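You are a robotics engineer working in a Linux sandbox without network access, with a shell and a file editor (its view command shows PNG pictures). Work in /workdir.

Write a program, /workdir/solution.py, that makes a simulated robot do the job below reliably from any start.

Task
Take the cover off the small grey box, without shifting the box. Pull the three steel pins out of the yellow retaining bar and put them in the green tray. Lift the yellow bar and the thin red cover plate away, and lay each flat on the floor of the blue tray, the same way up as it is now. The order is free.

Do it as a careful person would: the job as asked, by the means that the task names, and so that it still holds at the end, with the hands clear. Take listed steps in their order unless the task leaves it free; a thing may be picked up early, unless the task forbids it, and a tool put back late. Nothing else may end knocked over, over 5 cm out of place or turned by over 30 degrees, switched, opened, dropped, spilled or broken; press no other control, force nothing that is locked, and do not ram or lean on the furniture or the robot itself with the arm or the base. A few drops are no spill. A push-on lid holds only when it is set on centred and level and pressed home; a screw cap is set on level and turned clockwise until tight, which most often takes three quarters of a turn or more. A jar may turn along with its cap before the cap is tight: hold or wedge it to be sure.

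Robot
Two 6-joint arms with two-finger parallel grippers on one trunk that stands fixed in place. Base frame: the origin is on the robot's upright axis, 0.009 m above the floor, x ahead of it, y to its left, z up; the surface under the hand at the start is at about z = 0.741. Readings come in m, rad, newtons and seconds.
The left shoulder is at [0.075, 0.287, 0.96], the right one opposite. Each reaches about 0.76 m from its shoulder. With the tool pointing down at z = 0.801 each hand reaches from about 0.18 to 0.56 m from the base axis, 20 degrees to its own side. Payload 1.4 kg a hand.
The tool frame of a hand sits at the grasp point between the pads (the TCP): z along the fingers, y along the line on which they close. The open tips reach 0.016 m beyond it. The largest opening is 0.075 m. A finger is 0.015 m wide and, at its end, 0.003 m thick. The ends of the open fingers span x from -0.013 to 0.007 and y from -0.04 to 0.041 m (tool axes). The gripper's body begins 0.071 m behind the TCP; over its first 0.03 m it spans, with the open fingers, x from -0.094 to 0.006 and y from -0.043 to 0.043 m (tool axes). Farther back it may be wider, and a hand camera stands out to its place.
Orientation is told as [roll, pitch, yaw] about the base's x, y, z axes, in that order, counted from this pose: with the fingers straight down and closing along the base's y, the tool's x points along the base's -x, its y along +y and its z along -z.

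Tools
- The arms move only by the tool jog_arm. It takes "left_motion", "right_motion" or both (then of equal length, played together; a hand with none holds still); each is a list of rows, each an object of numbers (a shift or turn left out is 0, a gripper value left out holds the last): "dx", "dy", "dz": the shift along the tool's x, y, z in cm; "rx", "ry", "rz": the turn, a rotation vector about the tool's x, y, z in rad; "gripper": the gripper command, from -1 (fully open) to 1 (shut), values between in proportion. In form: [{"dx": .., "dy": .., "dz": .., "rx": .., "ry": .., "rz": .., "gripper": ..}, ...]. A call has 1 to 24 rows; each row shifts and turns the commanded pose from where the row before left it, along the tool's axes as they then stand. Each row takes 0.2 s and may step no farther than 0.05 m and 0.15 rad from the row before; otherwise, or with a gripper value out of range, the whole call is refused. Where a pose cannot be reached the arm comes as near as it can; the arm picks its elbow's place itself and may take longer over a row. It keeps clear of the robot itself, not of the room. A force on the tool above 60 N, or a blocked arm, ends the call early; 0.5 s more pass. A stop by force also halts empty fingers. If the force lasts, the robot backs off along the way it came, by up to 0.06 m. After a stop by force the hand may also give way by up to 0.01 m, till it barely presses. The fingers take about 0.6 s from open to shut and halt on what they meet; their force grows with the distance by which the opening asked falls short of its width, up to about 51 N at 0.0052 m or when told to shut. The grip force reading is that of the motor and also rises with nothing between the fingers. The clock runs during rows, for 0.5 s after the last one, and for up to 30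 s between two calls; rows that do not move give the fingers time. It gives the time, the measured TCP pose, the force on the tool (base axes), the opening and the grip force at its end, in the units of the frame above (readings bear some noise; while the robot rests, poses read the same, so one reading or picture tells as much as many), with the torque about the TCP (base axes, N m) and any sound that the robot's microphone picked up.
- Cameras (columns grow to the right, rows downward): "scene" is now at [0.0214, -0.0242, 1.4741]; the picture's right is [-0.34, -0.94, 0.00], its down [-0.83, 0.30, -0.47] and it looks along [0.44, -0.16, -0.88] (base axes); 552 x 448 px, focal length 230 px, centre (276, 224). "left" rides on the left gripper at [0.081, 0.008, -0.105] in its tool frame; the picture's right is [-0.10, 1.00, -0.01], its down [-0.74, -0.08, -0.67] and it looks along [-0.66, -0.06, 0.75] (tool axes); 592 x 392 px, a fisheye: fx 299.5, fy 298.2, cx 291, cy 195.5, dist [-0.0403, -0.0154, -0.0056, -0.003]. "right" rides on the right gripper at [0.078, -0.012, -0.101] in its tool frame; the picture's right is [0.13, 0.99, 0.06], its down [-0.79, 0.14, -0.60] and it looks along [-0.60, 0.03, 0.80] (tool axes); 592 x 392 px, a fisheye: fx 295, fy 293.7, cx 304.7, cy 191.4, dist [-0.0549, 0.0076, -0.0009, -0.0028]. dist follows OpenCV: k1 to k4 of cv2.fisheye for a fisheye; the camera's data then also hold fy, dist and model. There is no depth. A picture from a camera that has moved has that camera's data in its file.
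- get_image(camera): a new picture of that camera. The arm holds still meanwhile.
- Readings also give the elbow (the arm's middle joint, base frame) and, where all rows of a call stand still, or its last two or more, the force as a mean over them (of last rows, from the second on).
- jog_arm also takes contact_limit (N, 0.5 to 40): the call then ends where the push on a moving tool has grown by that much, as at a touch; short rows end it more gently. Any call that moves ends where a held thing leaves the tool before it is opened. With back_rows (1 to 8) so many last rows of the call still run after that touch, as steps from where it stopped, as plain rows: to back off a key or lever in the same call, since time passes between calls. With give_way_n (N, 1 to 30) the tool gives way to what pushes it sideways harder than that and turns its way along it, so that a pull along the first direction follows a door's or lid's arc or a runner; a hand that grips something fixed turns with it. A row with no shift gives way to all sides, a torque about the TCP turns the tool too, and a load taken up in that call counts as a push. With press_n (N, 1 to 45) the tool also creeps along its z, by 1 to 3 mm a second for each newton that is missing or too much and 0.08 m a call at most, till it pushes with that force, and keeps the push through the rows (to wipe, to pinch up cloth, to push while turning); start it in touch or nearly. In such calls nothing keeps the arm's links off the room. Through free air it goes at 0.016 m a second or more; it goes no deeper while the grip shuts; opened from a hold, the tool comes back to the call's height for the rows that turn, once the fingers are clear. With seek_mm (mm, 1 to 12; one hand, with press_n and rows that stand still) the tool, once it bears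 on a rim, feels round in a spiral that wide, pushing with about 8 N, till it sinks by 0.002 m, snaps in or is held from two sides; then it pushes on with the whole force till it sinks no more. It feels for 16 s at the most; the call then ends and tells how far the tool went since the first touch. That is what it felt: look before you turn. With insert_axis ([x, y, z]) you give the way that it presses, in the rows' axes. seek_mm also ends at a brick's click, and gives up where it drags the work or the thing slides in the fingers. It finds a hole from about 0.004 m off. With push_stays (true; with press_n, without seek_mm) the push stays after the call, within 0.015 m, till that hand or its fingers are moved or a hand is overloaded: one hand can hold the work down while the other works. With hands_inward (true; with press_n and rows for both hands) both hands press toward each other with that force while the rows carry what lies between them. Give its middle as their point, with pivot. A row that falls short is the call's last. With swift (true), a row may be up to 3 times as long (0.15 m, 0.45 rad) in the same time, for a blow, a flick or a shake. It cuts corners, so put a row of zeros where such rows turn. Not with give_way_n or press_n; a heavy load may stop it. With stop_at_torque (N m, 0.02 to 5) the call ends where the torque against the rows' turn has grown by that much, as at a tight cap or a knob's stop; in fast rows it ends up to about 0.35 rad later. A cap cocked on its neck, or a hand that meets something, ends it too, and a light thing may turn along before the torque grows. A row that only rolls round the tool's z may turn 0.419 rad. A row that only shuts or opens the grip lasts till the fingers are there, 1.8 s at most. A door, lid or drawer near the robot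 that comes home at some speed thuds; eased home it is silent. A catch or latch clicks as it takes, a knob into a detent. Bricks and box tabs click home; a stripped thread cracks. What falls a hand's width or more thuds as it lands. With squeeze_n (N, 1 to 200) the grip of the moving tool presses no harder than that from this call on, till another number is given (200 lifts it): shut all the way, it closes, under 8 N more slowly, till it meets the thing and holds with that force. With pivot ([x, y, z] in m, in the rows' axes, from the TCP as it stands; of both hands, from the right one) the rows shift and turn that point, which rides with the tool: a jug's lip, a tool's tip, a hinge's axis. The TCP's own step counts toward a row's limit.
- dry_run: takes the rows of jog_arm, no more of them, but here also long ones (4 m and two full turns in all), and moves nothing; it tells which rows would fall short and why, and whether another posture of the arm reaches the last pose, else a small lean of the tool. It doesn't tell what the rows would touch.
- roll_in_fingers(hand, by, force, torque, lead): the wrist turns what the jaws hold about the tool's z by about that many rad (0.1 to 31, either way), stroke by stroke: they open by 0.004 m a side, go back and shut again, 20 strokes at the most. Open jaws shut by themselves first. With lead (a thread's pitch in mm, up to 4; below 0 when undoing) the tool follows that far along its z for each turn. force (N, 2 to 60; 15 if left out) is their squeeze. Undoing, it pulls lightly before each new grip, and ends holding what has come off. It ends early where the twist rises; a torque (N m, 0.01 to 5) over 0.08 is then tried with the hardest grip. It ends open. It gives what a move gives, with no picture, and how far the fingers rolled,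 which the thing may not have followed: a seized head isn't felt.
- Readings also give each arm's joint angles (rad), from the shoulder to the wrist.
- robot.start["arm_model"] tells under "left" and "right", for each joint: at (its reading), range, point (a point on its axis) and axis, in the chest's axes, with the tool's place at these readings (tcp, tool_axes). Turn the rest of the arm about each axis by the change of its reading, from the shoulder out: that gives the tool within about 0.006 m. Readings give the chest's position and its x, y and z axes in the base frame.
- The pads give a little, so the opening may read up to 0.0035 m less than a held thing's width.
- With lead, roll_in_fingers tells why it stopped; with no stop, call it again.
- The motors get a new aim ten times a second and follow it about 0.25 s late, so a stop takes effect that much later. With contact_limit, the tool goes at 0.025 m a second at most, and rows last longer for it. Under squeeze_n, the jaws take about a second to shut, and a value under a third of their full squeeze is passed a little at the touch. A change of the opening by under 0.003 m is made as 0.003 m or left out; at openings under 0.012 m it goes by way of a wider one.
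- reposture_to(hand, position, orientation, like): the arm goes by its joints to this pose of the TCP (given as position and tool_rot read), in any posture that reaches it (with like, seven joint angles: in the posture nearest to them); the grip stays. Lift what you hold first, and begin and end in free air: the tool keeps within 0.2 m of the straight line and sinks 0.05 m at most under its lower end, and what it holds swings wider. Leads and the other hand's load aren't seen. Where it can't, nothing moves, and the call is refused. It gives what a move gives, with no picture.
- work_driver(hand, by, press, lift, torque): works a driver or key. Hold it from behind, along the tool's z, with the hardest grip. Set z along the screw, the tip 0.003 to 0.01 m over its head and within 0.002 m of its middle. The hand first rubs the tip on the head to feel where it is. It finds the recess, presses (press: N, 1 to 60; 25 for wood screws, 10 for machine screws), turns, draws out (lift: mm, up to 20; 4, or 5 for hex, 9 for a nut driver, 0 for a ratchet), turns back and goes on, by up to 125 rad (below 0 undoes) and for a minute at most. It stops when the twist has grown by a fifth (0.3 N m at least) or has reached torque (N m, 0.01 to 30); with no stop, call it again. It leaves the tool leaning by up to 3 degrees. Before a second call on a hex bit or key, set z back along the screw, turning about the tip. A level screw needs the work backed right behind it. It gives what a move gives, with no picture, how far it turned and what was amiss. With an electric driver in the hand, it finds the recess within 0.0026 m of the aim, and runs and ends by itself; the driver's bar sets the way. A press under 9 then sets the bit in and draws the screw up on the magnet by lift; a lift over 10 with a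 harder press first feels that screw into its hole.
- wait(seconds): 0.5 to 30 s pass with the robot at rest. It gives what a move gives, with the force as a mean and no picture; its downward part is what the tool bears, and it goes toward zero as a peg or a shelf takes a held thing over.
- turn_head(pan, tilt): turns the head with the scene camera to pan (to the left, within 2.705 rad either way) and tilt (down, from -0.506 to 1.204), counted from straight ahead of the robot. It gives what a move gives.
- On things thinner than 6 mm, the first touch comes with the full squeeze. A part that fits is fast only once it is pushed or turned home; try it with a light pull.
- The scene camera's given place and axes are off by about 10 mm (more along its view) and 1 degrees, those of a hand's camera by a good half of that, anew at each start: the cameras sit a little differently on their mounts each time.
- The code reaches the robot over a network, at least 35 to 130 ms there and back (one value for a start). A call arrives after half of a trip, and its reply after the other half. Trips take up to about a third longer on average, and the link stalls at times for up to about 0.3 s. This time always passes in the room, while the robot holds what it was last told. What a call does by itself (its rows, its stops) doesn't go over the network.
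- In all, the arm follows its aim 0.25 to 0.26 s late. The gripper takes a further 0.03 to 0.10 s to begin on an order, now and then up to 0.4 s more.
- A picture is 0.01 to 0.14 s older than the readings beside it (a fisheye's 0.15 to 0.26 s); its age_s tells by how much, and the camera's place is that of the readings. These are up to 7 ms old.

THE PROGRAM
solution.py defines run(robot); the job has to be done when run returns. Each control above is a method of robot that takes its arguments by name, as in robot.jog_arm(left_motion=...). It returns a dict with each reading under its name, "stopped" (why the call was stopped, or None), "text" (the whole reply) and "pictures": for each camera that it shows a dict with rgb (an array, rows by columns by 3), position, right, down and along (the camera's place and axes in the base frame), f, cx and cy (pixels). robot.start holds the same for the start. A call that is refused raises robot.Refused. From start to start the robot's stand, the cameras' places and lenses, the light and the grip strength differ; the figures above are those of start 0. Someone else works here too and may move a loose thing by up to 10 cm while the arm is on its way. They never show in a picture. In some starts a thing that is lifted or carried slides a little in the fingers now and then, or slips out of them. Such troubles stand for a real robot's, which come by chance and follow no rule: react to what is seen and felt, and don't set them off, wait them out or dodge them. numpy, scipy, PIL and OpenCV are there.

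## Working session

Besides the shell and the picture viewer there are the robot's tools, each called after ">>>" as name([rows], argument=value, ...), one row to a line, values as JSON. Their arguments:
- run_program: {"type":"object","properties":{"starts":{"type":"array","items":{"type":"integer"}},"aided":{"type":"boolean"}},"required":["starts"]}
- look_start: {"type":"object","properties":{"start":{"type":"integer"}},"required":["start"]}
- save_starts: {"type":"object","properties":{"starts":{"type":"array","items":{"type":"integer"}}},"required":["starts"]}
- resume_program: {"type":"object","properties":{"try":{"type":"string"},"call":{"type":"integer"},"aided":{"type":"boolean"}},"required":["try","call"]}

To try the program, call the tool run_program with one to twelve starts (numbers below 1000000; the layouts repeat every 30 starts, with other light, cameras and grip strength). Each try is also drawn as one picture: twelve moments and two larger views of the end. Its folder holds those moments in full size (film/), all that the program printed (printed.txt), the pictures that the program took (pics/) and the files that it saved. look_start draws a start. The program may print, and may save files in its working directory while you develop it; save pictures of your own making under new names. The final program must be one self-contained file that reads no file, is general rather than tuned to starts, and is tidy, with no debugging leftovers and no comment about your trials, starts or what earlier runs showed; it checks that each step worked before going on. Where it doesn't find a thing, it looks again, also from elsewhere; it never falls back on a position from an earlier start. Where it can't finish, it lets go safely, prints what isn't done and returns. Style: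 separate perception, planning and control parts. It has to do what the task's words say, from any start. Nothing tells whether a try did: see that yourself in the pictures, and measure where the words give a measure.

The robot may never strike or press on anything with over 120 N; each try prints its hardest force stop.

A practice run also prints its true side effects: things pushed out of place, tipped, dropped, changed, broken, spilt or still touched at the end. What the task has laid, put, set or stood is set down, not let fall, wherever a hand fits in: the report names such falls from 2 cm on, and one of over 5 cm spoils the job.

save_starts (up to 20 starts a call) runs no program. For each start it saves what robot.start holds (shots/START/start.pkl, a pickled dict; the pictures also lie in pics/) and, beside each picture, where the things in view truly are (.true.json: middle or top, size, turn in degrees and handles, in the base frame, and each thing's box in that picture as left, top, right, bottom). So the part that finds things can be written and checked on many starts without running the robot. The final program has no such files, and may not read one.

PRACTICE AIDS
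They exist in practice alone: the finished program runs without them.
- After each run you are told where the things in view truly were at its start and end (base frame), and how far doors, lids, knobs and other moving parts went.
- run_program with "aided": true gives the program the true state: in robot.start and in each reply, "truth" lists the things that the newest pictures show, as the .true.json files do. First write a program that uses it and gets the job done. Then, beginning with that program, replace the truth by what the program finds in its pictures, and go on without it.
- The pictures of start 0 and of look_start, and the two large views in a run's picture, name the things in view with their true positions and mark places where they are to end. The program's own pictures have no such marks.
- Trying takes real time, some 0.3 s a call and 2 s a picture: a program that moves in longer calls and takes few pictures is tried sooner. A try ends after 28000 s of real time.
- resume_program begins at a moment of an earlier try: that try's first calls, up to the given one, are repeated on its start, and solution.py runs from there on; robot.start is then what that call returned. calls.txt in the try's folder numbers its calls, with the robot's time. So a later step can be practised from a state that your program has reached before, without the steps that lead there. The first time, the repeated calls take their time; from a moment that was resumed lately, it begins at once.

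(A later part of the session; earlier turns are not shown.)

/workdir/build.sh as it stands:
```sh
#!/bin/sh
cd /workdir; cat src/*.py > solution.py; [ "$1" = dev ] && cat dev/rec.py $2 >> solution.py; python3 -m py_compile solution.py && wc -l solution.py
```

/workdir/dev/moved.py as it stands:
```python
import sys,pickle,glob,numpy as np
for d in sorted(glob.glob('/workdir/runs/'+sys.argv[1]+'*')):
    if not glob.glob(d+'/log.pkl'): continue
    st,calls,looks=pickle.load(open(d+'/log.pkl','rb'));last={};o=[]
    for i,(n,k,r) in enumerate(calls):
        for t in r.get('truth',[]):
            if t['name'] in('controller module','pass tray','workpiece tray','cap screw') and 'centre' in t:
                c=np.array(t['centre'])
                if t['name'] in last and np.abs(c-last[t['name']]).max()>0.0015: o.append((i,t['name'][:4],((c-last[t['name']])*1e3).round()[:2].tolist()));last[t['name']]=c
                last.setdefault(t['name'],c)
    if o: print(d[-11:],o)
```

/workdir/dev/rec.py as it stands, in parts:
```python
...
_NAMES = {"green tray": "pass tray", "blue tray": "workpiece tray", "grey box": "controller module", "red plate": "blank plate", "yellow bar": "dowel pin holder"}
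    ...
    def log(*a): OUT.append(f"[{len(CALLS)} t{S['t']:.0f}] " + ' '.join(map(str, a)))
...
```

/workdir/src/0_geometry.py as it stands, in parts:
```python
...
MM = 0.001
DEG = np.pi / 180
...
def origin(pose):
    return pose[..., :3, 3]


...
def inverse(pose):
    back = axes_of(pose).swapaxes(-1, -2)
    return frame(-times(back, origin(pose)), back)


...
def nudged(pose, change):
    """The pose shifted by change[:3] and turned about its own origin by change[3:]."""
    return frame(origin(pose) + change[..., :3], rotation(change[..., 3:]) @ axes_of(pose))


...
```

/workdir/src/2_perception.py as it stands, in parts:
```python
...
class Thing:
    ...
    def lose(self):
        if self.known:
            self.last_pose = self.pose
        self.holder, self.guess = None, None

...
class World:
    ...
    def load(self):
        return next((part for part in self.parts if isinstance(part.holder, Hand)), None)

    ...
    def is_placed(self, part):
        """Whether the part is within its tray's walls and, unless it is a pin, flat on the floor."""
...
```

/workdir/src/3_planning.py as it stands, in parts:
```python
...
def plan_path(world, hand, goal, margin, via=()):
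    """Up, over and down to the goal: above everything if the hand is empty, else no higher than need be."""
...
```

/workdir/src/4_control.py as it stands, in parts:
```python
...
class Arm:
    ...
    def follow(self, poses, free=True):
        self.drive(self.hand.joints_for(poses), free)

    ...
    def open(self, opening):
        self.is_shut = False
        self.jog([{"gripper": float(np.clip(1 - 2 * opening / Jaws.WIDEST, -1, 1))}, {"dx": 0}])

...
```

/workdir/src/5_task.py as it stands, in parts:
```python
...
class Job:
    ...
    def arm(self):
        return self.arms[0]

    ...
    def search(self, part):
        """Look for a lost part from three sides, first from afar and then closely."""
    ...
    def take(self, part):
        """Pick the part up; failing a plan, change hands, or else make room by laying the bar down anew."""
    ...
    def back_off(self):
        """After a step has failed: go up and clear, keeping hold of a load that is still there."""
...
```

```bash
cd /workdir && cat > dev/drop3.py <<'E'

_CFG = dict(part='plate', rounds=5, lo=0.4, hi=1.0)
_work, _carry, _paths = Job.work, plan_carry, {}
def plan_carry(world, hand, goal):
    p = _carry(world, hand, goal); _paths.setdefault(world.load, p @ world.load.relative); return p
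def _rounds(self):
    w = self.world; part = getattr(w, _CFG['part'])
    rng = np.random.default_rng(int(abs(self.robot.start['pictures']['right']['f']) * 1e4 + abs(self.robot.start['left_position'][1]) * 1e7))
    def truth():
        r = self.robot.wait(seconds=0.5)
        return [(t['name'][:5], t['centre'], t['yaw'], t['tilt']) for t in r.get('truth', []) if 'centre' in t and t['name'] in (_NAMES[part.name], 'controller module')]
    def go():
        self.tries.clear(); part.attempts.clear()
        if part is w.bar: self.tries[w.plate] = 99
        _work(self)
    go()
    for i in range(_CFG['rounds']):
        if not w.is_placed(part): break
        try:
            self.take(part)
            if not w.load: continue
            P = _paths[part]; f = rng.uniform(_CFG['lo'], _CFG['hi'])
            at = nudged(P[int(f * len(P))], rng.normal(size=6) * [6 * MM, 6 * MM, 0, 0, 0, 8 * DEG])
            self.arm.follow(plan_path(w, self.hand, at @ inverse(part.relative), 12 * MM))
            print('DROP', i, round(f, 2), (origin(inverse(w.blue.pose) @ part.pose) * 1e3).round())
            self.arm.open(self.load_width + 8 * MM)
            part.lose()
        except Trouble as t: print('(setup)', t)
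        with suppress(Trouble): self.back_off()
        go()
        print('ROUND', i, w.is_placed(part), [(x[1][2], x[3]) for x in truth() if x[0] != 'contr'])
    self.tries.clear(); _work(self)
Job.work = _rounds
E
./build.sh dev dev/drop3.py
```

```text
1908 solution.py
```

>>> run_program(starts=[170,171,172,173,174,175,176,177], aided=true)

```text
start 170: the program ran to its end; ended at 884 s after 536 calls; force stops 0; side effects: puck tray was pushed out of place; picture: runs/030_start170/film.png
truly, at the start (base frame, m): dowel pin middle [0.551, 0.062, 0.841], turned -138.0 degrees; pass tray top [0.422, 0.12, 0.759], turned -48.0 degrees; dowel pin middle [0.51, 0.024, 0.841], turned -138.0 degrees; dowel pin middle [0.469, -0.014, 0.841], turned -138.0 degrees; dowel pin holder middle [0.51, 0.024, 0.827], turned -138.0 degrees; workpiece tray top [0.618, -0.094, 0.759], turned -138.0 degrees; blank plate middle [0.51, 0.024, 0.817], turned -138.0 degrees; controller module middle [0.51, 0.024, 0.785], turned -48.0 degrees; pass tray middle [0.422, 0.12, 0.767], turned -48.0 degrees; workpiece tray middle [0.618, -0.094, 0.762], turned -138.0 degrees; cap screw middle [0.642, 0.287, 0.762], turned -123.0 degrees
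truly, at the end (base frame, m): dowel pin middle [0.442, 0.137, 0.777], turned -142.0 degrees; pass tray top [0.422, 0.12, 0.759], turned -48.0 degrees; dowel pin middle [0.373, 0.108, 0.777], turned -107.0 degrees; dowel pin middle [0.404, 0.102, 0.777], turned -137.0 degrees; dowel pin holder middle [0.654, -0.162, 0.767], turned 140.0 degrees; workpiece tray top [0.629, -0.158, 0.759], turned -168.0 degrees; blank plate middle [0.502, -0.07, 0.757], turned 114.0 degrees; controller module middle [0.486, 0.057, 0.785], turned -56.0 degrees; pass tray middle [0.422, 0.12, 0.767], turned -48.0 degrees; cap screw middle [0.642, 0.287, 0.762], turned -123.0 degrees
DROP 0 0.53 [-92.  91.  26.]
ROUND 0 True [(0.761, 0)]
DROP 1 0.56 [-95.  87.  31.]
ROUND 1 True [(0.761, 0)]
DROP 2 0.61 [-76.  79.  18.]
Trouble: the red plate does not show where it was
Trouble: stopped in row 9 (right hand): the arm was blocked (hand on something outside); the commanded pose is now the measured one
Trouble: not found: blue tray
ROUND 2 False [(0.757, 0)]
Trouble: not found: blue tray
Not done: the yellow bar was not seen lying properly in the blue tray.
Not done: the red plate was not seen lying properly in the blue tray.

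start 171: the program ran to its end; ended at 992 s after 601 calls; force stops 0; side effects: puck tray was pushed out of place; cabinet plcunit was pushed out of place; cabinet plcunit was to be left alone; blank plate was let fall 4 cm into its place; picture: runs/030_start171/film.png
truly, at the start (base frame, m): dowel pin middle [0.527, 0.047, 0.843], turned -131.0 degrees; pass tray top [0.392, 0.091, 0.761], turned -41.0 degrees; dowel pin middle [0.453, -0.037, 0.843], turned -131.0 degrees; dowel pin holder middle [0.49, 0.005, 0.829], turned -131.0 degrees; workpiece tray top [0.61, -0.1, 0.761], turned -131.0 degrees; blank plate middle [0.49, 0.005, 0.819], turned -131.0 degrees; controller module middle [0.49, 0.005, 0.787], turned -41.0 degrees; pass tray middle [0.392, 0.091, 0.77], turned -41.0 degrees; workpiece tray middle [0.61, -0.1, 0.764], turned -131.0 degrees; cap screw middle [0.604, 0.157, 0.765], turned -163.0 degrees
truly, at the end (base frame, m): dowel pin middle [0.403, 0.113, 0.779], turned -129.0 degrees; pass tray top [0.388, 0.095, 0.761], turned -39.0 degrees; dowel pin middle [0.371, 0.111, 0.779], turned -173.0 degrees; dowel pin middle [0.369, 0.07, 0.779], turned -129.0 degrees; dowel pin holder middle [0.685, -0.043, 0.769], turned -170.0 degrees; workpiece tray top [0.694, -0.031, 0.761], turned -131.0 degrees; blank plate middle [0.69, 0.008, 0.763], turned 155.0 degrees; controller module middle [0.506, 0.097, 0.787], turned -62.0 degrees; pass tray middle [0.388, 0.095, 0.77], turned -39.0 degrees
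DROP 0 0.51 [-101.  109.   27.]
ROUND 0 True [(0.763, 0)]
DROP 1 0.57 [-104.   60.    5.]
Trouble: stopped in row 11 (right hand): the arm was blocked (hand on something outside); the commanded pose is now the measured one
Trouble: no hand can get the red plate to its tray
ROUND 1 True [(0.763, 0)]
(setup) the fingers did not get round the red plate
ROUND 2 True [(0.763, 0)]
(setup) the fingers did not get round the red plate
ROUND 3 True [(0.763, 0)]
(setup) the fingers did not get round the red plate
ROUND 4 True [(0.763, 0)]
Done: the pins are in the green tray, and the bar and the plate lie flat in the blue tray.

start 172: the program ran to its end; ended at 1544 s after 994 calls; force stops 2, the hardest at 73 N; side effects: none; picture: runs/030_start172/film.png
truly, at the start (base frame, m): dowel pin middle [0.52, -0.008, 0.844], turned -137.0 degrees; pass tray top [0.391, 0.05, 0.762], turned -47.0 degrees; dowel pin middle [0.479, -0.046, 0.844], turned -137.0 degrees; dowel pin middle [0.438, -0.084, 0.844], turned -137.0 degrees; dowel pin holder middle [0.479, -0.046, 0.83], turned -137.0 degrees; workpiece tray top [0.587, -0.164, 0.762], turned -137.0 degrees; blank plate middle [0.479, -0.046, 0.82], turned -137.0 degrees; controller module middle [0.479, -0.046, 0.788], turned -47.0 degrees; pass tray middle [0.391, 0.05, 0.77], turned -47.0 degrees; cap screw middle [0.533, 0.179, 0.765], turned 178.0 degrees; workpiece tray middle [0.587, -0.164, 0.765], turned -137.0 degrees
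truly, at the end (base frame, m): dowel pin middle [0.422, 0.066, 0.78], turned -138.0 degrees; pass tray top [0.391, 0.05, 0.762], turned -47.0 degrees; dowel pin middle [0.339, 0.035, 0.78], turned -138.0 degrees; dowel pin middle [0.375, 0.036, 0.78], turned -137.0 degrees; dowel pin holder middle [0.581, -0.184, 0.77], turned -172.0 degrees; workpiece tray top [0.572, -0.161, 0.762], turned -144.0 degrees; blank plate middle [0.539, -0.132, 0.764], turned -144.0 degrees; controller module middle [0.462, -0.032, 0.788], turned -39.0 degrees; cap screw middle [0.533, 0.179, 0.765], turned 178.0 degrees; pass tray middle [0.391, 0.05, 0.77], turned -47.0 degrees; workpiece tray middle [0.572, -0.161, 0.765], turned -144.0 degrees
DROP 0 0.48 [-102.  128.   27.]
Trouble: the fingers did not get round the red plate
ROUND 0 True [(0.764, 0)]
(setup) stopped in row 8 (right hand): the held thing left the tool; the commanded pose is now the measured one
ROUND 1 True [(0.764, 0)]
DROP 2 0.84 [-21.  68.  14.]
Trouble: the fingers did not get round the red plate
ROUND 2 True [(0.764, 0)]
DROP 3 0.78 [-33.  68.  12.]
Trouble: stopped in row 7 (right hand): the force on the tool passed its limit at 60 N (the readings are from after the stop); the commanded pose is now the measured one
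Trouble: not found: pin 3
Trouble: not found: pin 3
ROUND 3 True [(0.764, 0)]
(setup) the fingers did not get round the red plate
Trouble: the fingers did not get round the pin 3
Trouble: stopped in row 3 (right hand): the force on the tool passed its limit at 73 N (the readings are from after the stop); the commanded pose is now the measured one
ROUND 4 True [(0.764, 0)]
Done: the pins are in the green tray, and the bar and the plate lie flat in the blue tray.
Not checked: the plate slipped out on the way, and its two faces look alike.

start 173: the program ran to its end; ended at 893 s after 509 calls; force stops 0; side effects: blank plate was let fall 4 cm into its place; picture: runs/030_start173/film.png
truly, at the start (base frame, m): dowel pin middle [0.521, 0.037, 0.836], turned -95.0 degrees; pass tray top [0.387, -0.008, 0.754], turned -5.0 degrees; dowel pin middle [0.512, -0.075, 0.836], turned -95.0 degrees; dowel pin holder middle [0.516, -0.019, 0.822], turned -95.0 degrees; workpiece tray top [0.676, -0.032, 0.754], turned -95.0 degrees; blank plate middle [0.516, -0.019, 0.812], turned -95.0 degrees; controller module middle [0.516, -0.019, 0.78], turned -5.0 degrees; pass tray middle [0.387, -0.008, 0.762], turned -5.0 degrees; cap screw middle [0.441, 0.225, 0.757], turned -138.0 degrees; workpiece tray middle [0.676, -0.032, 0.757], turned -95.0 degrees
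truly, at the end (base frame, m): dowel pin middle [0.39, 0.025, 0.772], turned -104.0 degrees; pass tray top [0.387, -0.008, 0.754], turned -5.0 degrees; dowel pin middle [0.365, 0.004, 0.772], turned -94.0 degrees; dowel pin middle [0.383, -0.036, 0.772], turned -92.0 degrees; dowel pin holder middle [0.68, -0.038, 0.762], turned -140.0 degrees; workpiece tray top [0.676, -0.032, 0.754], turned -95.0 degrees; blank plate middle [0.549, -0.104, 0.752], turned -85.0 degrees; controller module middle [0.516, -0.012, 0.78], turned -4.0 degrees; cap screw middle [0.441, 0.225, 0.757], turned -138.0 degrees; pass tray middle [0.387, -0.008, 0.762], turned -5.0 degrees
Trouble: stopped in row 8 (right hand): the held thing left the tool; the commanded pose is now the measured one
Trouble: the fingers have no good hold on the red plate
DROP 0 0.52 [-86. 110.  24.]
ROUND 0 True [(0.756, 0)]
(setup) the fingers have no good hold on the red plate
ROUND 1 True [(0.756, 0)]
DROP 3 0.52 [-84. 122.  29.]
Trouble: no hand can get the red plate to its tray
Trouble: no hand can get the red plate to its tray
ROUND 3 False [(0.752, 0)]
Trouble: no hand can get the red plate to its tray
Trouble: no hand can get the red plate to its tray
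Not done: the red plate was not seen lying properly in the blue tray.

start 174: the program ran to its end; ended at 1540 s after 899 calls; force stops 1, the hardest at 60 N; side effects: cabinet plcunit was pushed out of place; cabinet plcunit was to be left alone; picture: runs/030_start174/film.png
truly, at the start (base frame, m): dowel pin middle [0.518, 0.073, 0.84], turned -129.0 degrees; pass tray top [0.381, 0.111, 0.758], turned -39.0 degrees; dowel pin middle [0.483, 0.03, 0.84], turned -129.0 degrees; dowel pin middle [0.448, -0.014, 0.84], turned -129.0 degrees; dowel pin holder middle [0.483, 0.03, 0.826], turned -129.0 degrees; workpiece tray top [0.608, -0.07, 0.758], turned -129.0 degrees; blank plate middle [0.483, 0.03, 0.816], turned -129.0 degrees; controller module middle [0.483, 0.03, 0.784], turned -39.0 degrees; pass tray middle [0.381, 0.111, 0.767], turned -39.0 degrees; workpiece tray middle [0.608, -0.07, 0.761], turned -129.0 degrees; cap screw middle [0.528, 0.255, 0.762], turned -87.0 degrees
truly, at the end (base frame, m): dowel pin middle [0.356, 0.153, 0.776], turned -121.0 degrees; pass tray top [0.343, 0.135, 0.758], turned -30.0 degrees; dowel pin middle [0.363, 0.122, 0.776], turned -151.0 degrees; dowel pin middle [0.331, 0.109, 0.776], turned -120.0 degrees; dowel pin holder middle [0.644, -0.101, 0.766], turned 169.0 degrees; workpiece tray top [0.651, -0.094, 0.758], turned -151.0 degrees; blank plate middle [0.641, 0.06, 0.756], turned 14.0 degrees; controller module middle [0.564, 0.165, 0.784], turned -86.0 degrees; pass tray middle [0.343, 0.135, 0.767], turned -30.0 degrees; cap screw middle [0.528, 0.255, 0.762], turned -87.0 degrees
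Trouble: stopped in row 12 (right hand): the held thing left the tool; the commanded pose is now the measured one
DROP 0 0.87 [-72.  90.  21.]
Trouble: stopped in row 8 (right hand): the arm was blocked (hand on something outside); the commanded pose is now the measured one
Trouble: stopped in row 4 (right hand): the force on the tool passed its limit at 60 N (the readings are from after the stop); the commanded pose is now the measured one
Trouble: the red plate does not show where it was
Trouble: the fingers did not get round the red plate
Trouble: stopped in row 13 (right hand): the arm was blocked (hand on something outside); the commanded pose is now the measured one
ROUND 0 False [(0.756, 0)]
Trouble: the red plate does not show where it was
Trouble: the red plate does not show where it was
Trouble: the red plate does not show where it was
Trouble: the fingers did not get round the red plate
Trouble: the fingers did not get round the red plate
Trouble: the fingers did not get round the red plate
Trouble: the fingers did not get round the red plate
Trouble: the red plate does not show where it was
Trouble: the red plate does not show where it was
Trouble: the red plate does not show where it was
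Trouble: the fingers did not get round the red plate
Not done: the red plate was not seen lying properly in the blue tray.
Not checked: the plate slipped out on the way, and its two faces look alike.

start 175: the program ran to its end; ended at 1700 s after 1027 calls; force stops 0; side effects: none; picture: runs/030_start175/film.png
truly, at the start (base frame, m): dowel pin middle [0.545, 0.031, 0.841], turned -136.0 degrees; pass tray top [0.414, 0.086, 0.759], turned -46.0 degrees; dowel pin middle [0.464, -0.046, 0.841], turned -136.0 degrees; dowel pin holder middle [0.504, -0.008, 0.827], turned -136.0 degrees; workpiece tray top [0.615, -0.123, 0.759], turned -136.0 degrees; blank plate middle [0.504, -0.008, 0.817], turned -136.0 degrees; controller module middle [0.504, -0.008, 0.785], turned -46.0 degrees; pass tray middle [0.414, 0.086, 0.768], turned -46.0 degrees; workpiece tray middle [0.615, -0.123, 0.762], turned -136.0 degrees; cap screw middle [0.644, 0.182, 0.763], turned 168.0 degrees
truly, at the end (base frame, m): dowel pin middle [0.432, 0.102, 0.777], turned -136.0 degrees; pass tray top [0.414, 0.086, 0.759], turned -46.0 degrees; dowel pin middle [0.397, 0.035, 0.777], turned -136.0 degrees; dowel pin middle [0.386, 0.073, 0.777], turned -135.0 degrees; dowel pin holder middle [0.582, -0.175, 0.767], turned 169.0 degrees; workpiece tray top [0.593, -0.16, 0.759], turned -142.0 degrees; blank plate middle [0.542, -0.052, 0.757], turned 40.0 degrees; controller module middle [0.496, 0.025, 0.785], turned -64.0 degrees; pass tray middle [0.414, 0.086, 0.768], turned -46.0 degrees; workpiece tray middle [0.593, -0.16, 0.762], turned -142.0 degrees
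(setup) the fingers have no good hold on the red plate
ROUND 0 True [(0.761, 0)]
DROP 1 0.85 [-1. 53. 23.]
ROUND 1 True [(0.761, 0)]
(setup) the fingers have no good hold on the red plate
ROUND 2 True [(0.761, 0)]
DROP 3 0.69 [-39.  85.  27.]
ROUND 3 True [(0.761, 0)]
DROP 4 0.79 [-55.  79.  15.]
Trouble: the fingers did not get round the red plate
Trouble: the fingers did not get round the red plate
Trouble: the fingers did not get round the red plate
Trouble: the fingers did not get round the red plate
Trouble: the fingers did not get round the red plate
Trouble: the fingers did not get round the red plate
Trouble: the fingers did not get round the red plate
Trouble: the fingers did not get round the red plate
Trouble: the fingers did not get round the red plate
Trouble: the fingers did not get round the red plate
ROUND 4 False [(0.757, 0)]
Trouble: the fingers did not get round the red plate
Trouble: the fingers did not get round the yellow bar
Trouble: no hand can get the red plate to its tray
Trouble: no hand can get the red plate to its tray
Not done: the red plate was not seen lying properly in the blue tray.

start 176: the program ran to its end; ended at 983 s after 604 calls; force stops 0; side effects: none; picture: runs/030_start176/film.png
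truly, at the start (base frame, m): pass tray top [0.416, 0.09, 0.763], turned -45.0 degrees; dowel pin middle [0.468, -0.042, 0.845], turned -135.0 degrees; dowel pin holder middle [0.507, -0.003, 0.831], turned -135.0 degrees; workpiece tray top [0.62, -0.116, 0.763], turned -135.0 degrees; blank plate middle [0.507, -0.003, 0.821], turned -135.0 degrees; controller module middle [0.507, -0.003, 0.789], turned -45.0 degrees; pass tray middle [0.416, 0.09, 0.772], turned -45.0 degrees; cap screw middle [0.561, 0.241, 0.766], turned -104.0 degrees; workpiece tray middle [0.62, -0.116, 0.766], turned -135.0 degrees
truly, at the end (base frame, m): dowel pin middle [0.438, 0.114, 0.781], turned -136.0 degrees; pass tray top [0.416, 0.09, 0.763], turned -45.0 degrees; dowel pin middle [0.366, 0.074, 0.781], turned -135.0 degrees; dowel pin middle [0.402, 0.075, 0.781], turned -133.0 degrees; dowel pin holder middle [0.617, -0.12, 0.771], turned 180.0 degrees; workpiece tray top [0.62, -0.116, 0.763], turned -135.0 degrees; blank plate middle [0.63, -0.066, 0.765], turned 150.0 degrees; controller module middle [0.507, -0.003, 0.789], turned -45.0 degrees; pass tray middle [0.416, 0.09, 0.772], turned -45.0 degrees; cap screw middle [0.561, 0.241, 0.766], turned -104.0 degrees
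(setup) the fingers have no good hold on the red plate
ROUND 0 True [(0.765, 0)]
DROP 1 0.85 [ 5. 50. 23.]
ROUND 1 True [(0.765, 0)]
DROP 2 0.93 [25. 38. 26.]
Trouble: stopped in row 7 (right hand): the held thing left the tool; the commanded pose is now the measured one
ROUND 2 True [(0.765, 0)]
DROP 3 0.98 [41. 52. 22.]
ROUND 3 True [(0.765, 0)]
DROP 4 0.63 [-72.  83.  25.]
ROUND 4 True [(0.765, 0)]
Done: the pins are in the green tray, and the bar and the plate lie flat in the blue tray.
Not checked: the plate slipped out on the way, and its two faces look alike.

start 177: the program ran to its end; ended at 834 s after 534 calls; force stops 0; side effects: none; picture: runs/030_start177/film.png
truly, at the start (base frame, m): dowel pin middle [0.555, 0.027, 0.835], turned -136.0 degrees; pass tray top [0.425, 0.083, 0.753], turned -46.0 degrees; dowel pin middle [0.515, -0.012, 0.835], turned -136.0 degrees; dowel pin middle [0.474, -0.05, 0.835], turned -136.0 degrees; dowel pin holder middle [0.515, -0.012, 0.821], turned -136.0 degrees; workpiece tray top [0.625, -0.127, 0.753], turned -136.0 degrees; blank plate middle [0.515, -0.012, 0.811], turned -136.0 degrees; controller module middle [0.515, -0.012, 0.779], turned -46.0 degrees; pass tray middle [0.425, 0.083, 0.762], turned -46.0 degrees; workpiece tray middle [0.625, -0.127, 0.756], turned -136.0 degrees; cap screw middle [0.579, 0.156, 0.756], turned -88.0 degrees
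truly, at the end (base frame, m): dowel pin middle [0.442, 0.099, 0.771], turned -137.0 degrees; pass tray top [0.425, 0.083, 0.753], turned -46.0 degrees; dowel pin middle [0.406, 0.035, 0.771], turned -136.0 degrees; dowel pin middle [0.397, 0.066, 0.771], turned -133.0 degrees; dowel pin holder middle [0.622, -0.143, 0.761], turned -175.0 degrees; workpiece tray top [0.627, -0.133, 0.753], turned -132.0 degrees; blank plate middle [0.636, -0.086, 0.755], turned 120.0 degrees; controller module middle [0.515, -0.012, 0.779], turned -46.0 degrees; pass tray middle [0.425, 0.083, 0.762], turned -46.0 degrees; cap screw middle [0.579, 0.156, 0.756], turned -88.0 degrees
DROP 0 0.73 [-40.  65.  24.]
Trouble: the fingers did not get round the red plate
Trouble: the fingers did not get round the red plate
ROUND 0 True [(0.755, 0)]
(setup) the fingers did not get round the red plate
ROUND 1 True [(0.755, 0)]
(setup) the fingers did not get round the red plate
ROUND 2 True [(0.755, 0)]
(setup) the fingers did not get round the red plate
ROUND 3 True [(0.755, 0)]
(setup) the fingers did not get round the red plate
ROUND 4 True [(0.755, 0)]
Done: the pins are in the green tray, and the bar and the plate lie flat in the blue tray.
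```

```bash
cd /workdir && for s in 170 171 172 174; do echo "== $s"; grep -v "CREEP\|shut\|SHUT" runs/030_start$s/log.txt | grep -m1 -B7 -A2 "STOPPED.*\(blocked\|force\)" | cut -c1-210; done; python3 dev/moved.py 030 | cut -c1-420
```

```text
== 170
[425 t660] LOCATE red plate [497.4 -75.9   9.8] yaw -93 tilt 21 sure 1.2 cpu 2.2 [([0.504, -0.076, 0.766], 85.0, 16)]
[425 t660] plan_pick red plate right cost 4.49 w 40/60 lean 28/35 head 98/43 grip [ 9.2 -0.  16.4] spot [36. 36. -1.] yaw 180 tilt 0 q3 1.73/0.92 cpu 0.4
[430 t668] look 107 ['pick', 'approach', 'look'] MISSING grey box | gre:- blu:- gre:0.08/203 red:- yel:- pin1:- pin2:- pin3:-
[450 t701] look 108 ['pick', 'approach', 'look'] MISSING blue tray grey box red plate yellow bar | gre:- blu:0.02/123 gre:0.00/21 red:0.04/68 yel:0.00/77 pin1:- pin2:- pin3:-
[450 t701] PRINT Trouble: the red plate does not show where it was
[461 t720] look 109 ['confirm', 'look_at', 'look'] MISSING blue tray red plate yellow bar | gre:- blu:0.02/64 gre:0.00/15 red:0.09/79 yel:0.00/83 pin1:- pin2:- pin3:-
[466 t728] look 110 ['confirm', 'look_at', 'look'] MISSING blue tray red plate yellow bar | gre:- blu:0.03/96 gre:- red:0.06/67 yel:0.00/74 pin1:- pin2:- pin3:-
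[467 t733] STOPPED stopped in row 9 (right hand): the arm was blocked (hand on something outside); the commanded pose is now the measured one
[468 t734] PRINT Trouble: stopped in row 9 (right hand): the arm was blocked (hand on something outside); the commanded pose is now the measured one
[477 t751] look 111 ['confirm', 'look_at', 'look'] MISSING blue tray grey box | gre:1.00/141 blu:0.00/28 gre:0.10/102 red:- yel:- pin1:0.87/55 pin2:0.85/48 pin3:0.56/57
== 171
[315 t500] SHIFTED ['yellow bar'] 16 89
[315 t500] look 82 ['confirm', 'look_at', 'look'] MISSING blue tray yellow bar | gre:- blu:0.01/127 gre:- red:1.00/16 yel:0.07/168 pin1:- pin2:- pin3:-
[319 t508] SHIFTED ['blue tray'] 0 70
[319 t508] SHIFTED ['yellow bar'] 0 69
[319 t508] look 83 ['confirm', 'look_at', 'look'] MISSING blue tray yellow bar | gre:- blu:0.01/107 gre:- red:- yel:0.03/122 pin1:- pin2:- pin3:-
[323 t514] look 84 ['confirm', 'look_at', 'look'] MISSING blue tray yellow bar | gre:- blu:0.01/76 gre:- red:- yel:0.02/111 pin1:- pin2:- pin3:-
[329 t524] look 85 ['work', 'step', 'survey'] MISSING yellow bar | gre:1.00/31 blu:0.77/30 gre:0.58/19 red:- yel:0.00/24 pin1:1.00/14 pin2:0.93/14 pin3:1.00/14
[331 t530] STOPPED stopped in row 11 (right hand): the arm was blocked (hand on something outside); the commanded pose is now the measured one
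[332 t531] PRINT Trouble: stopped in row 11 (right hand): the arm was blocked (hand on something outside); the commanded pose is now the measured one
[341 t548] look 86 ['confirm', 'look_at', 'look'] MISSING grey box | gre:0.99/153 blu:- gre:0.10/114 red:0.00/14 yel:- pin1:0.84/57 pin2:0.94/49 pin3:0.87/52
== 172
[690 t1041] SHIFTED hand 142 347
[690 t1041] SHIFTED ['blue tray'] 142 236
[690 t1041] SHIFTED ['blue tray'] 142 198
[690 t1041] look 147 ['search', 'look_at', 'look']  | gre:1.00/25 blu:0.99/125 gre:0.79/189 yel:0.96/51 pin1:- pin2:- pin3:-
[693 t1045] look 148 ['search', 'look_at', 'look']  | gre:1.00/25 blu:0.99/124 gre:0.79/188 yel:0.94/52 pin1:- pin2:- pin3:-
[693 t1045] LOCATE red plate [ 531.9 -140.    16.2] yaw 79 tilt 0 sure 2.8 cpu 2.3 [([0.526, -0.132, 0.774], 78.0, 1)]
[693 t1045] plan_pick red plate right cost 2.56 w 40/60 lean 25/25 head 79/26 grip [-2.2  0.  16.8] spot [30. 30. -1.] yaw -15 tilt 0 q3 1.25/1.00 cpu 0.2
[696 t1052] STOPPED stopped in row 7 (right hand): the force on the tool passed its limit at 60 N (the readings are from after the stop); the commanded pose is now the measured one
[697 t1053] PRINT Trouble: stopped in row 7 (right hand): the force on the tool passed its limit at 60 N (the readings are from after the stop); the commanded pose is now the measured one
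[703 t1065] look 149 ['confirm', 'look_at', 'look'] MISSING grey box red plate | gre:1.00/144 blu:1.00/44 gre:0.26/118 red:0.00/30 yel:1.00/1 pin1:0.46/54 pin2:0.49/49 pin3:0.46/57
== 174
[238 t388] SHIFTED ['blue tray'] 0 64
[238 t388] SHIFTED ['blue tray'] 0 54
[238 t388] look 58 ['search', 'look_at', 'look'] MISSING blue tray grey box | gre:0.00/5 blu:0.00/82 gre:0.19/216 yel:- pin1:- pin2:- pin3:-
[242 t395] look 59 ['search', 'look_at', 'look'] MISSING grey box | gre:0.00/5 blu:- gre:0.22/229 yel:0.29/14 pin1:- pin2:- pin3:-
[242 t395] LOCATE red plate [473.6 -55.2  10.4] yaw 147 tilt 102 sure 0.9 cpu 2.1 [([0.486, -0.022, 0.756], 97.0, 0)]
[246 t401] look 60 ['search', 'look_at', 'look'] MISSING grey box | gre:0.23/13 blu:- gre:0.21/225 yel:- pin1:- pin2:- pin3:-
[250 t408] look 61 ['search', 'look_at', 'look'] MISSING grey box | gre:- blu:0.62/8 gre:0.22/173 yel:- pin1:- pin2:- pin3:-
[251 t411] STOPPED stopped in row 8 (right hand): the arm was blocked (hand on something outside); the commanded pose is now the measured one
[251 t411] REFUSED reposture_to it found no way there; nothing moved
[251 t411] PRINT Trouble: stopped in row 8 (right hand): the arm was blocked (hand on something outside); the commanded pose is now the measured one
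30_start170 [(397, 'cont', [-11.0, 14.0]), (400, 'cont', [-9.0, 13.0]), (401, 'cont', [-3.0, 4.0]), (405, 'cont', [0.0, 2.0]), (437, 'work', [3.0, 0.0]), (439, 'work', [17.0, -15.0]), (440, 'work', [12.0, 8.0]), (442, 'work', [-22.0, -44.0]), (443, 'work', [16.0, -6.0]), (445, 'work', [-14.0, -7.0])]
30_start171 [(281, 'work', [33.0, 25.0]), (303, 'work', [10.0, 2.0]), (307, 'work', [19.0, -1.0]), (312, 'work', [-3.0, -7.0]), (315, 'work', [20.0, 17.0]), (319, 'work', [30.0, 23.0]), (323, 'work', [11.0, 10.0]), (324, 'cont', [-13.0, 11.0]), (324, 'work', [-36.0, 0.0]), (329, 'cont', [63.0, 56.0]), (330, 'cont', [-6.0, 2.0]), (332, 'cont', [-30.0, 23.0]), (332, 'pass', [-4.0, 4.0]), (439, 'cont', [1.0, -2.0]), (44
30_start172 [(695, 'cont', [-16.0, 14.0]), (836, 'work', [0.0, -2.0]), (838, 'work', [0.0, -3.0]), (846, 'work', [0.0, -6.0]), (862, 'work', [-4.0, -5.0]), (897, 'work', [2.0, -1.0]), (902, 'work', [-5.0, -43.0]), (904, 'work', [4.0, 4.0]), (910, 'work', [-12.0, 59.0])]
30_start173 [(399, 'cont', [0.0, 2.0]), (402, 'cont', [0.0, 5.0])]
30_start174 [(229, 'cont', [-6.0, 6.0]), (234, 'cont', [-1.0, 9.0]), (234, 'work', [25.0, -2.0]), (235, 'work', [2.0, 2.0]), (239, 'cont', [-6.0, 4.0]), (246, 'cont', [-7.0, 10.0]), (250, 'work', [3.0, -2.0]), (265, 'cont', [-5.0, -1.0]), (266, 'cont', [-45.0, -42.0]), (269, 'cont', [5.0, 49.0]), (269, 'pass', [-10.0, 15.0]), (270, 'cont', [-33.0, -13.0]), (270, 'pass', [-28.0, 8.0]), (273, 'cont', [67.0, 44.0]), (27
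30_start175 [(341, 'work', [0.0, 2.0]), (440, 'work', [-2.0, 1.0]), (782, 'cont', [0.0, 2.0]), (813, 'cont', [-1.0, 3.0]), (815, 'cont', [-1.0, 5.0]), (817, 'cont', [-3.0, 10.0]), (819, 'cont', [-2.0, 4.0]), (821, 'cont', [-2.0, 5.0]), (918, 'cont', [1.0, 4.0]), (938, 'work', [2.0, -1.0]), (958, 'work', [-1.0, -6.0]), (964, 'work', [0.0, -2.0]), (971, 'work', [-13.0, -17.0]), (973, 'work', [-6.0, -7.0]), (976, 'work'
30_start177 [(363, 'work', [9.0, -8.0]), (367, 'work', [-7.0, 0.0]), (374, 'work', [-2.0, 1.0]), (384, 'work', [2.0, 1.0])]
```

```bash
cd /workdir && cat dev/tr.py; cat > dev/calls.py <<'E'
import sys,pickle,numpy as np
np.set_printoptions(precision=2,suppress=True,linewidth=200)
st,C,L=pickle.load(open(f'/workdir/runs/{sys.argv[1]}/log.pkl','rb'))
for i in range(int(sys.argv[2]),int(sys.argv[3])):
    n,k,r=C[i]
    if n=='get_image': print(i,n);continue
    t=[l for l in r['text'].split('\n') if not l.split(':')[0].startswith(('left_','right_','time','chest','head'))]
    print(i,n,len(k.get('right_motion',[])),(np.array(r['right_position'])*1e3).round(),np.array(r['right_joint angles'])[[0,1,3,4,5,6]],np.round(r['right_ft_force']),' '.join(t)[:170])
E
python3 dev/calls.py 030_start170 390 402; python3 dev/calls.py 030_start171 274 284;python3 dev/calls.py 030_start172 686 697; python3 -c "
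import pickle;st=pickle.load(open('/workdir/runs/030_start170/log.pkl','rb'))[0];print(st['arm_model']['right']['range'])"
```

```text
import sys,pickle,numpy as np
st,C,L=pickle.load(open(f'/workdir/runs/{sys.argv[1]}/log.pkl','rb'));prev=set()
for i in range(int(sys.argv[2]),min(len(C),int(sys.argv[3]))+1):
    n,k,r=C[i-1];cur={(t['name'],tuple(t['centre']),t['yaw'],t['tilt']) for t in r.get('truth',[]) if 'centre' in t}
    s='left' if 'left_motion' in k else 'right'
    print(i,n,len(k.get(s+'_motion',[])),r.get('time'),r.get(s+'_position'),r.get(s+'_opening'),r.get(s+'_ft_force'),sorted(cur-prev) if i>int(sys.argv[2]) else '');prev|=cur
390 jog_arm 17 [509. -81. 799.] [0.45 1.26 0.54 1.5  1.79 1.92] [12.  5. -3.] right hand out of reach, approached as far as the arm can: row 4 (row 4: joint 4 at its end (1 is at the shoulder); short by 0.0 m and 0.052 rad) right joints allow a tur
391 wait 0 [509. -81. 799.] [0.45 1.26 0.54 1.5  1.78 1.92] [ 6.  3. -2.] 
392 jog_arm 2 [509. -81. 793.] [0.44 1.26 0.56 1.48 1.78 1.92] [ 5.  2. -1.] right joints allow a turn about the tool's z of: [0.0, 0.0]
393 jog_arm 18 [512. -40. 812.] [0.45 1.37 0.28 1.47 1.59 1.27] [-3. -2.  2.] right hand out of reach, approached as far as the arm can: row 6 (row 6: the arm can't take that pose from this posture; short by 0.009 m and 0.122 rad) right joints allo
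394 wait 0 [513. -40. 812.] [0.45 1.38 0.26 1.48 1.59 1.27] [0. 0. 1.] 
395 wait 0 [513. -40. 812.] [0.45 1.38 0.26 1.48 1.59 1.27] [1. 0. 0.] 
396 jog_arm 2 [512. -40. 810.] [0.45 1.37 0.28 1.47 1.59 1.27] [-2. -0.  1.] right joints allow a turn about the tool's z of: [0.698, 0.0]
397 jog_arm 23 [499. -20. 812.] [0.46 1.38 0.29 1.4  1.42 0.86] [ 2. -0.  0.] right hand out of reach, approached as far as the arm can: row 4 (row 4: the arm can't take that pose from this posture; short by 0.005 m and 0.07 rad) right joints allow
398 wait 0 [499. -20. 811.] [0.46 1.38 0.29 1.4  1.42 0.86] [ 0. -2.  2.] 
399 wait 0 [499. -20. 811.] [0.46 1.38 0.29 1.4  1.42 0.86] [0. 0. 1.] 
400 jog_arm 24 [494. -10. 792.] [0.46 1.4  0.34 1.32 1.35 0.72] [ 3. -1. -0.] right hand out of reach, approached as far as the arm can: row 2 (row 2: the arm can't take that pose from this posture; short by 0.008 m and 0.052 rad) right joints allo
401 jog_arm 4 [491.  -5. 791.] [0.47 1.42 0.3  1.34 1.33 0.72] [-2. -2.  2.] right joints allow a turn about the tool's z of: [1.222, 0.0]
274 jog_arm 8 [597. -60. 780.] [ 0.37  1.17  0.85  0.63  1.31 -0.37] [-9. -4. -1.] right joints allow a turn about the tool's z of: [2.443, -1.571]
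275 wait 0 [597. -60. 780.] [ 0.37  1.17  0.85  0.63  1.31 -0.37] [-2.  0. -1.] 
276 get_image
277 jog_arm 24 [530. -82. 824.] [0.38 1.33 0.3  1.42 1.59 0.87] [ 1. -0.  0.] right hand out of reach, approached as far as the arm can: row 18 (row 18: the arm can't take that pose from this posture; short by 0.004 m and 0.105 rad) right joints al
278 jog_arm 17 [ 497. -132.  789.] [0.43 1.06 0.99 1.29 1.97 2.05] [ 4.  2. -0.] right joints allow a turn about the tool's z of: [0.0, -0.873]
279 wait 0 [ 497. -132.  789.] [0.43 1.06 0.99 1.29 1.97 2.05] [2. 1. 2.] 
280 jog_arm 2 [ 497. -132.  788.] [0.43 1.06 0.99 1.29 1.97 2.05] [3. 1. 1.] right joints allow a turn about the tool's z of: [0.0, -0.873]
281 jog_arm 16 [ 531. -121.  793.] [0.37 0.97 1.13 0.9  1.83 1.32] [-5. -3. -1.] right joints allow a turn about the tool's z of: [0.698, -3.491]
282 wait 0 [ 531. -122.  793.] [0.36 0.96 1.13 0.9  1.83 1.32] [ 0. -0. -0.] 
283 wait 0 [ 531. -122.  793.] [0.36 0.96 1.13 0.9  1.83 1.32] [ 0. -0. -0.] 
686 jog_arm 24 [514. -97. 800.] [0.32 1.44 0.23 1.48 1.41 0.61] [-1. -2. 11.] right hand out of reach, approached as far as the arm can: row 1 (row 1: the arm can't take that pose from this posture; short by 0.006 m and 0.07 rad) right joints allow
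687 jog_arm 1 [515. -96. 804.] [0.31 1.42 0.25 1.47 1.39 0.62] [-0. -3. 12.] right joints allow a turn about the tool's z of: [1.396, 0.0]
688 wait 0 [515. -96. 804.] [0.31 1.42 0.25 1.47 1.39 0.62] [ 1. -3. 13.] 
689 get_image
690 jog_arm 17 [516. -95. 805.] [0.31 1.38 0.32 1.43 1.38 0.63] [ 2. -2. 12.] right hand out of reach, approached as far as the arm can: row 1 (row 1: the arm can't take that pose from this posture; short by 0.015 m and 0.122 rad) right joints allo
691 wait 0 [516. -95. 804.] [0.31 1.38 0.32 1.43 1.38 0.63] [ 1. -2. 14.] 
692 get_image
693 jog_arm 2 [506. -86. 799.] [0.32 1.41 0.31 1.45 1.33 0.65] [ 0. -1. 10.] right joints allow a turn about the tool's z of: [1.396, 0.0]
694 jog_arm 24 [506. -85. 799.] [0.32 1.41 0.31 1.45 1.33 0.65] [ 0. -1. 12.] right hand out of reach, approached as far as the arm can: row 1 (row 1: the arm can't take that pose from this posture; short by 0.018 m and 0.087 rad) right joints allo
695 jog_arm 10 [493. -70. 784.] [0.35 1.13 0.92 1.01 1.28 0.54] [5. 1. 1.] right joints allow a turn about the tool's z of: [1.396, -2.618] stops so far: 1, the hardest at 60 N stopped in row 7 (right hand): the force on the tool passed its limi
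696 reposture_to 0 [495. -71. 784.] [0.34 1.13 0.92 1.   1.28 0.54] [-2. -1. -0.] stops so far: 1, the hardest at 60 N
[[-2.58309, 3.01942], [-1.53589, 2.05949], [0.0, 0.0], [0.03491, 3.05433], [-1.53589, 1.53589], [0.03491, 3.10669], [-2.05949, 2.05949]]
```

```bash
cd /workdir && cat > dev/reach.py <<'E'
import sys,pickle,glob,os,re,numpy as np
n=0
for d in sorted(glob.glob('/workdir/runs/*')):
    if not os.path.exists(d+'/log.pkl') or os.path.basename(d)<sys.argv[1]: continue
    st,C,L=pickle.load(open(d+'/log.pkl','rb'));n+=1
    o=[(i,re.search(r'short by ([\d.]+) m and ([\d.]+)',c[2]['text'])) for i,c in enumerate(C) if 'out of reach' in c[2].get('text','')]
    if o: print(os.path.basename(d),len(o),[(i,*(m.groups() if m else ())) for i,m in o[:5]])
print(n)
E
python3 dev/reach.py 013; python3 - <<'E'
import pickle
st,C,L=pickle.load(open('/workdir/runs/030_start170/log.pkl','rb'))
print([l for l in C[393][2]['text'].split('\n') if 'reach' in l]); print(C[393][2].keys())
E
python3 dev/calls.py 030_start177 357 365;python3 dev/calls.py 030_start173 394 403; python3 dev/calls.py 030_start175 776 784
```

```text
016_start29 651 [(8, '0.025', '0.07'), (9, '0.023', '0.07'), (12, '0.042', '0.122'), (16, '0.028', '0.035'), (21, '0.038', '0.052')]
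030_start170 28 [(390, '0.0', '0.052'), (393, '0.009', '0.122'), (397, '0.005', '0.07'), (400, '0.008', '0.052'), (404, '0.008', '0.07')]
030_start171 13 [(277, '0.004', '0.105'), (288, '0.005', '0.105'), (293, '0.01', '0.07'), (297, '0.022', '0.087'), (300, '0.024', '0.122')]
030_start172 62 [(495, '0.007', '0.105'), (506, '0.005', '0.0'), (509, '0.008', '0.087'), (512, '0.004', '0.07'), (515, '0.007', '0.105')]
030_start174 49 [(220, '0.003', '0.105'), (223, '0.004', '0.035'), (227, '0.005', '0.052'), (229, '0.01', '0.052'), (234, '0.004', '0.052')]
030_start175 85 [(440, '0.01', '0.105'), (453, '0.009', '0.087'), (457, '0.018', '0.122'), (460, '0.006', '0.087'), (464, '0.01', '0.052')]
030_start177 14 [(236, '0.002', '0.087'), (239, '0.018', '0.087'), (241, '0.02', '0.087'), (243, '0.02', '0.105'), (245, '0.021', '0.105')]
123
["right hand out of reach, approached as far as the arm can: row 6 (row 6: the arm can't take that pose from this posture; short by 0.009 m and 0.122 rad)"]
dict_keys(['stopped', 'text', 'time', 'left_position', 'left_tool_rot', 'left_ft_force', 'left_moment', 'left_opening', 'left_gripper_force', 'left_joint angles', 'left_elbow', 'right_position', 'right_tool_rot', 'right_ft_force', 'right_moment', 'right_opening', 'right_gripper_force', 'right_joint angles', 'right_elbow', 'right hand out of reach, approached as far as the arm can', "right joints allow a turn about the tool's z of", 'chest position', 'chest axes', 'head pan, tilt', 'truth'])
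357 get_image
358 jog_arm 3 [528. -86. 772.] [ 0.4   1.36  0.45  1.47  1.24 -1.96] [-2. -1.  1.] right joints allow a turn about the tool's z of: [0.0, 0.0]
359 get_image
360 jog_arm 7 [524. -87. 773.] [ 0.4   1.36  0.44  1.49  1.24 -1.96] [-4. -1. -1.] right joints allow a turn about the tool's z of: [0.0, 0.0]
361 wait 0 [524. -87. 773.] [ 0.4   1.36  0.44  1.49  1.24 -1.96] [-2. -1. -2.] 
362 get_image
363 jog_arm 24 [636. -87. 781.] [ 0.34  1.34  0.5   0.76  1.47 -0.16] [5. 1. 0.] right joints allow a turn about the tool's z of: [2.269, -1.92]
364 jog_arm 3 [635. -88. 779.] [ 0.34  1.34  0.52  0.75  1.47 -0.16] [11.  4. -2.] right joints allow a turn about the tool's z of: [2.269, -1.92]
394 get_image
395 jog_arm 0 [ 264. -378.  959.] [-0.29 -0.05  1.96  1.23  1.58 -0.34] [-0.  0. -0.] left joints allow a turn about the tool's z of: [1.745, -0.175]
396 wait 0 [ 264. -378.  959.] [-0.29 -0.05  1.96  1.23  1.58 -0.34] [0. 0. 0.] 
397 get_image
398 jog_arm 0 [ 264. -378.  959.] [-0.29 -0.05  1.96  1.23  1.58 -0.34] [-0.  1.  0.] left joints allow a turn about the tool's z of: [0.0, -1.047]
399 jog_arm 0 [ 264. -378.  959.] [-0.29 -0.05  1.96  1.23  1.58 -0.34] [ 1.  0. -0.] left joints allow a turn about the tool's z of: [0.0, -1.222]
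400 wait 0 [ 264. -378.  959.] [-0.29 -0.05  1.96  1.23  1.58 -0.34] [0. 1. 1.] 
401 jog_arm 0 [ 264. -378.  959.] [-0.29 -0.05  1.96  1.23  1.58 -0.34] [ 0.  1. -1.] left joints allow a turn about the tool's z of: [0.0, -1.222]
402 jog_arm 0 [ 264. -378.  959.] [-0.29 -0.05  1.96  1.23  1.58 -0.34] [-0.  0.  0.] left joints allow a turn about the tool's z of: [0.0, -1.222]
776 wait 0 [567. -48. 783.] [0.45 0.98 1.24 0.51 1.78 1.45] [-2. -2.  0.] 
777 get_image
778 jog_arm 11 [553. -53. 786.] [0.45 0.93 1.31 0.5  1.78 1.4 ] [-3. -2. -2.] right joints allow a turn about the tool's z of: [0.524, -3.491]
779 wait 0 [553. -53. 787.] [0.45 0.92 1.31 0.5  1.78 1.4 ] [-0. -2. -2.] 
780 jog_arm 10 [552. -51. 789.] [0.46 0.91 1.33 0.48 1.8  1.39] [ 4.  2. -1.] right joints allow a turn about the tool's z of: [0.524, -3.491]
781 wait 0 [552. -51. 788.] [0.46 0.91 1.33 0.48 1.8  1.39] [-0. -1.  0.] 
782 jog_arm 10 [548. -49. 786.] [0.47 0.92 1.33 0.49 1.82 1.38] [-4. -3. -0.] right joints allow a turn about the tool's z of: [0.524, -3.491]
783 wait 0 [548. -49. 786.] [0.47 0.92 1.33 0.49 1.82 1.38] [-3. -2. -0.] 
```

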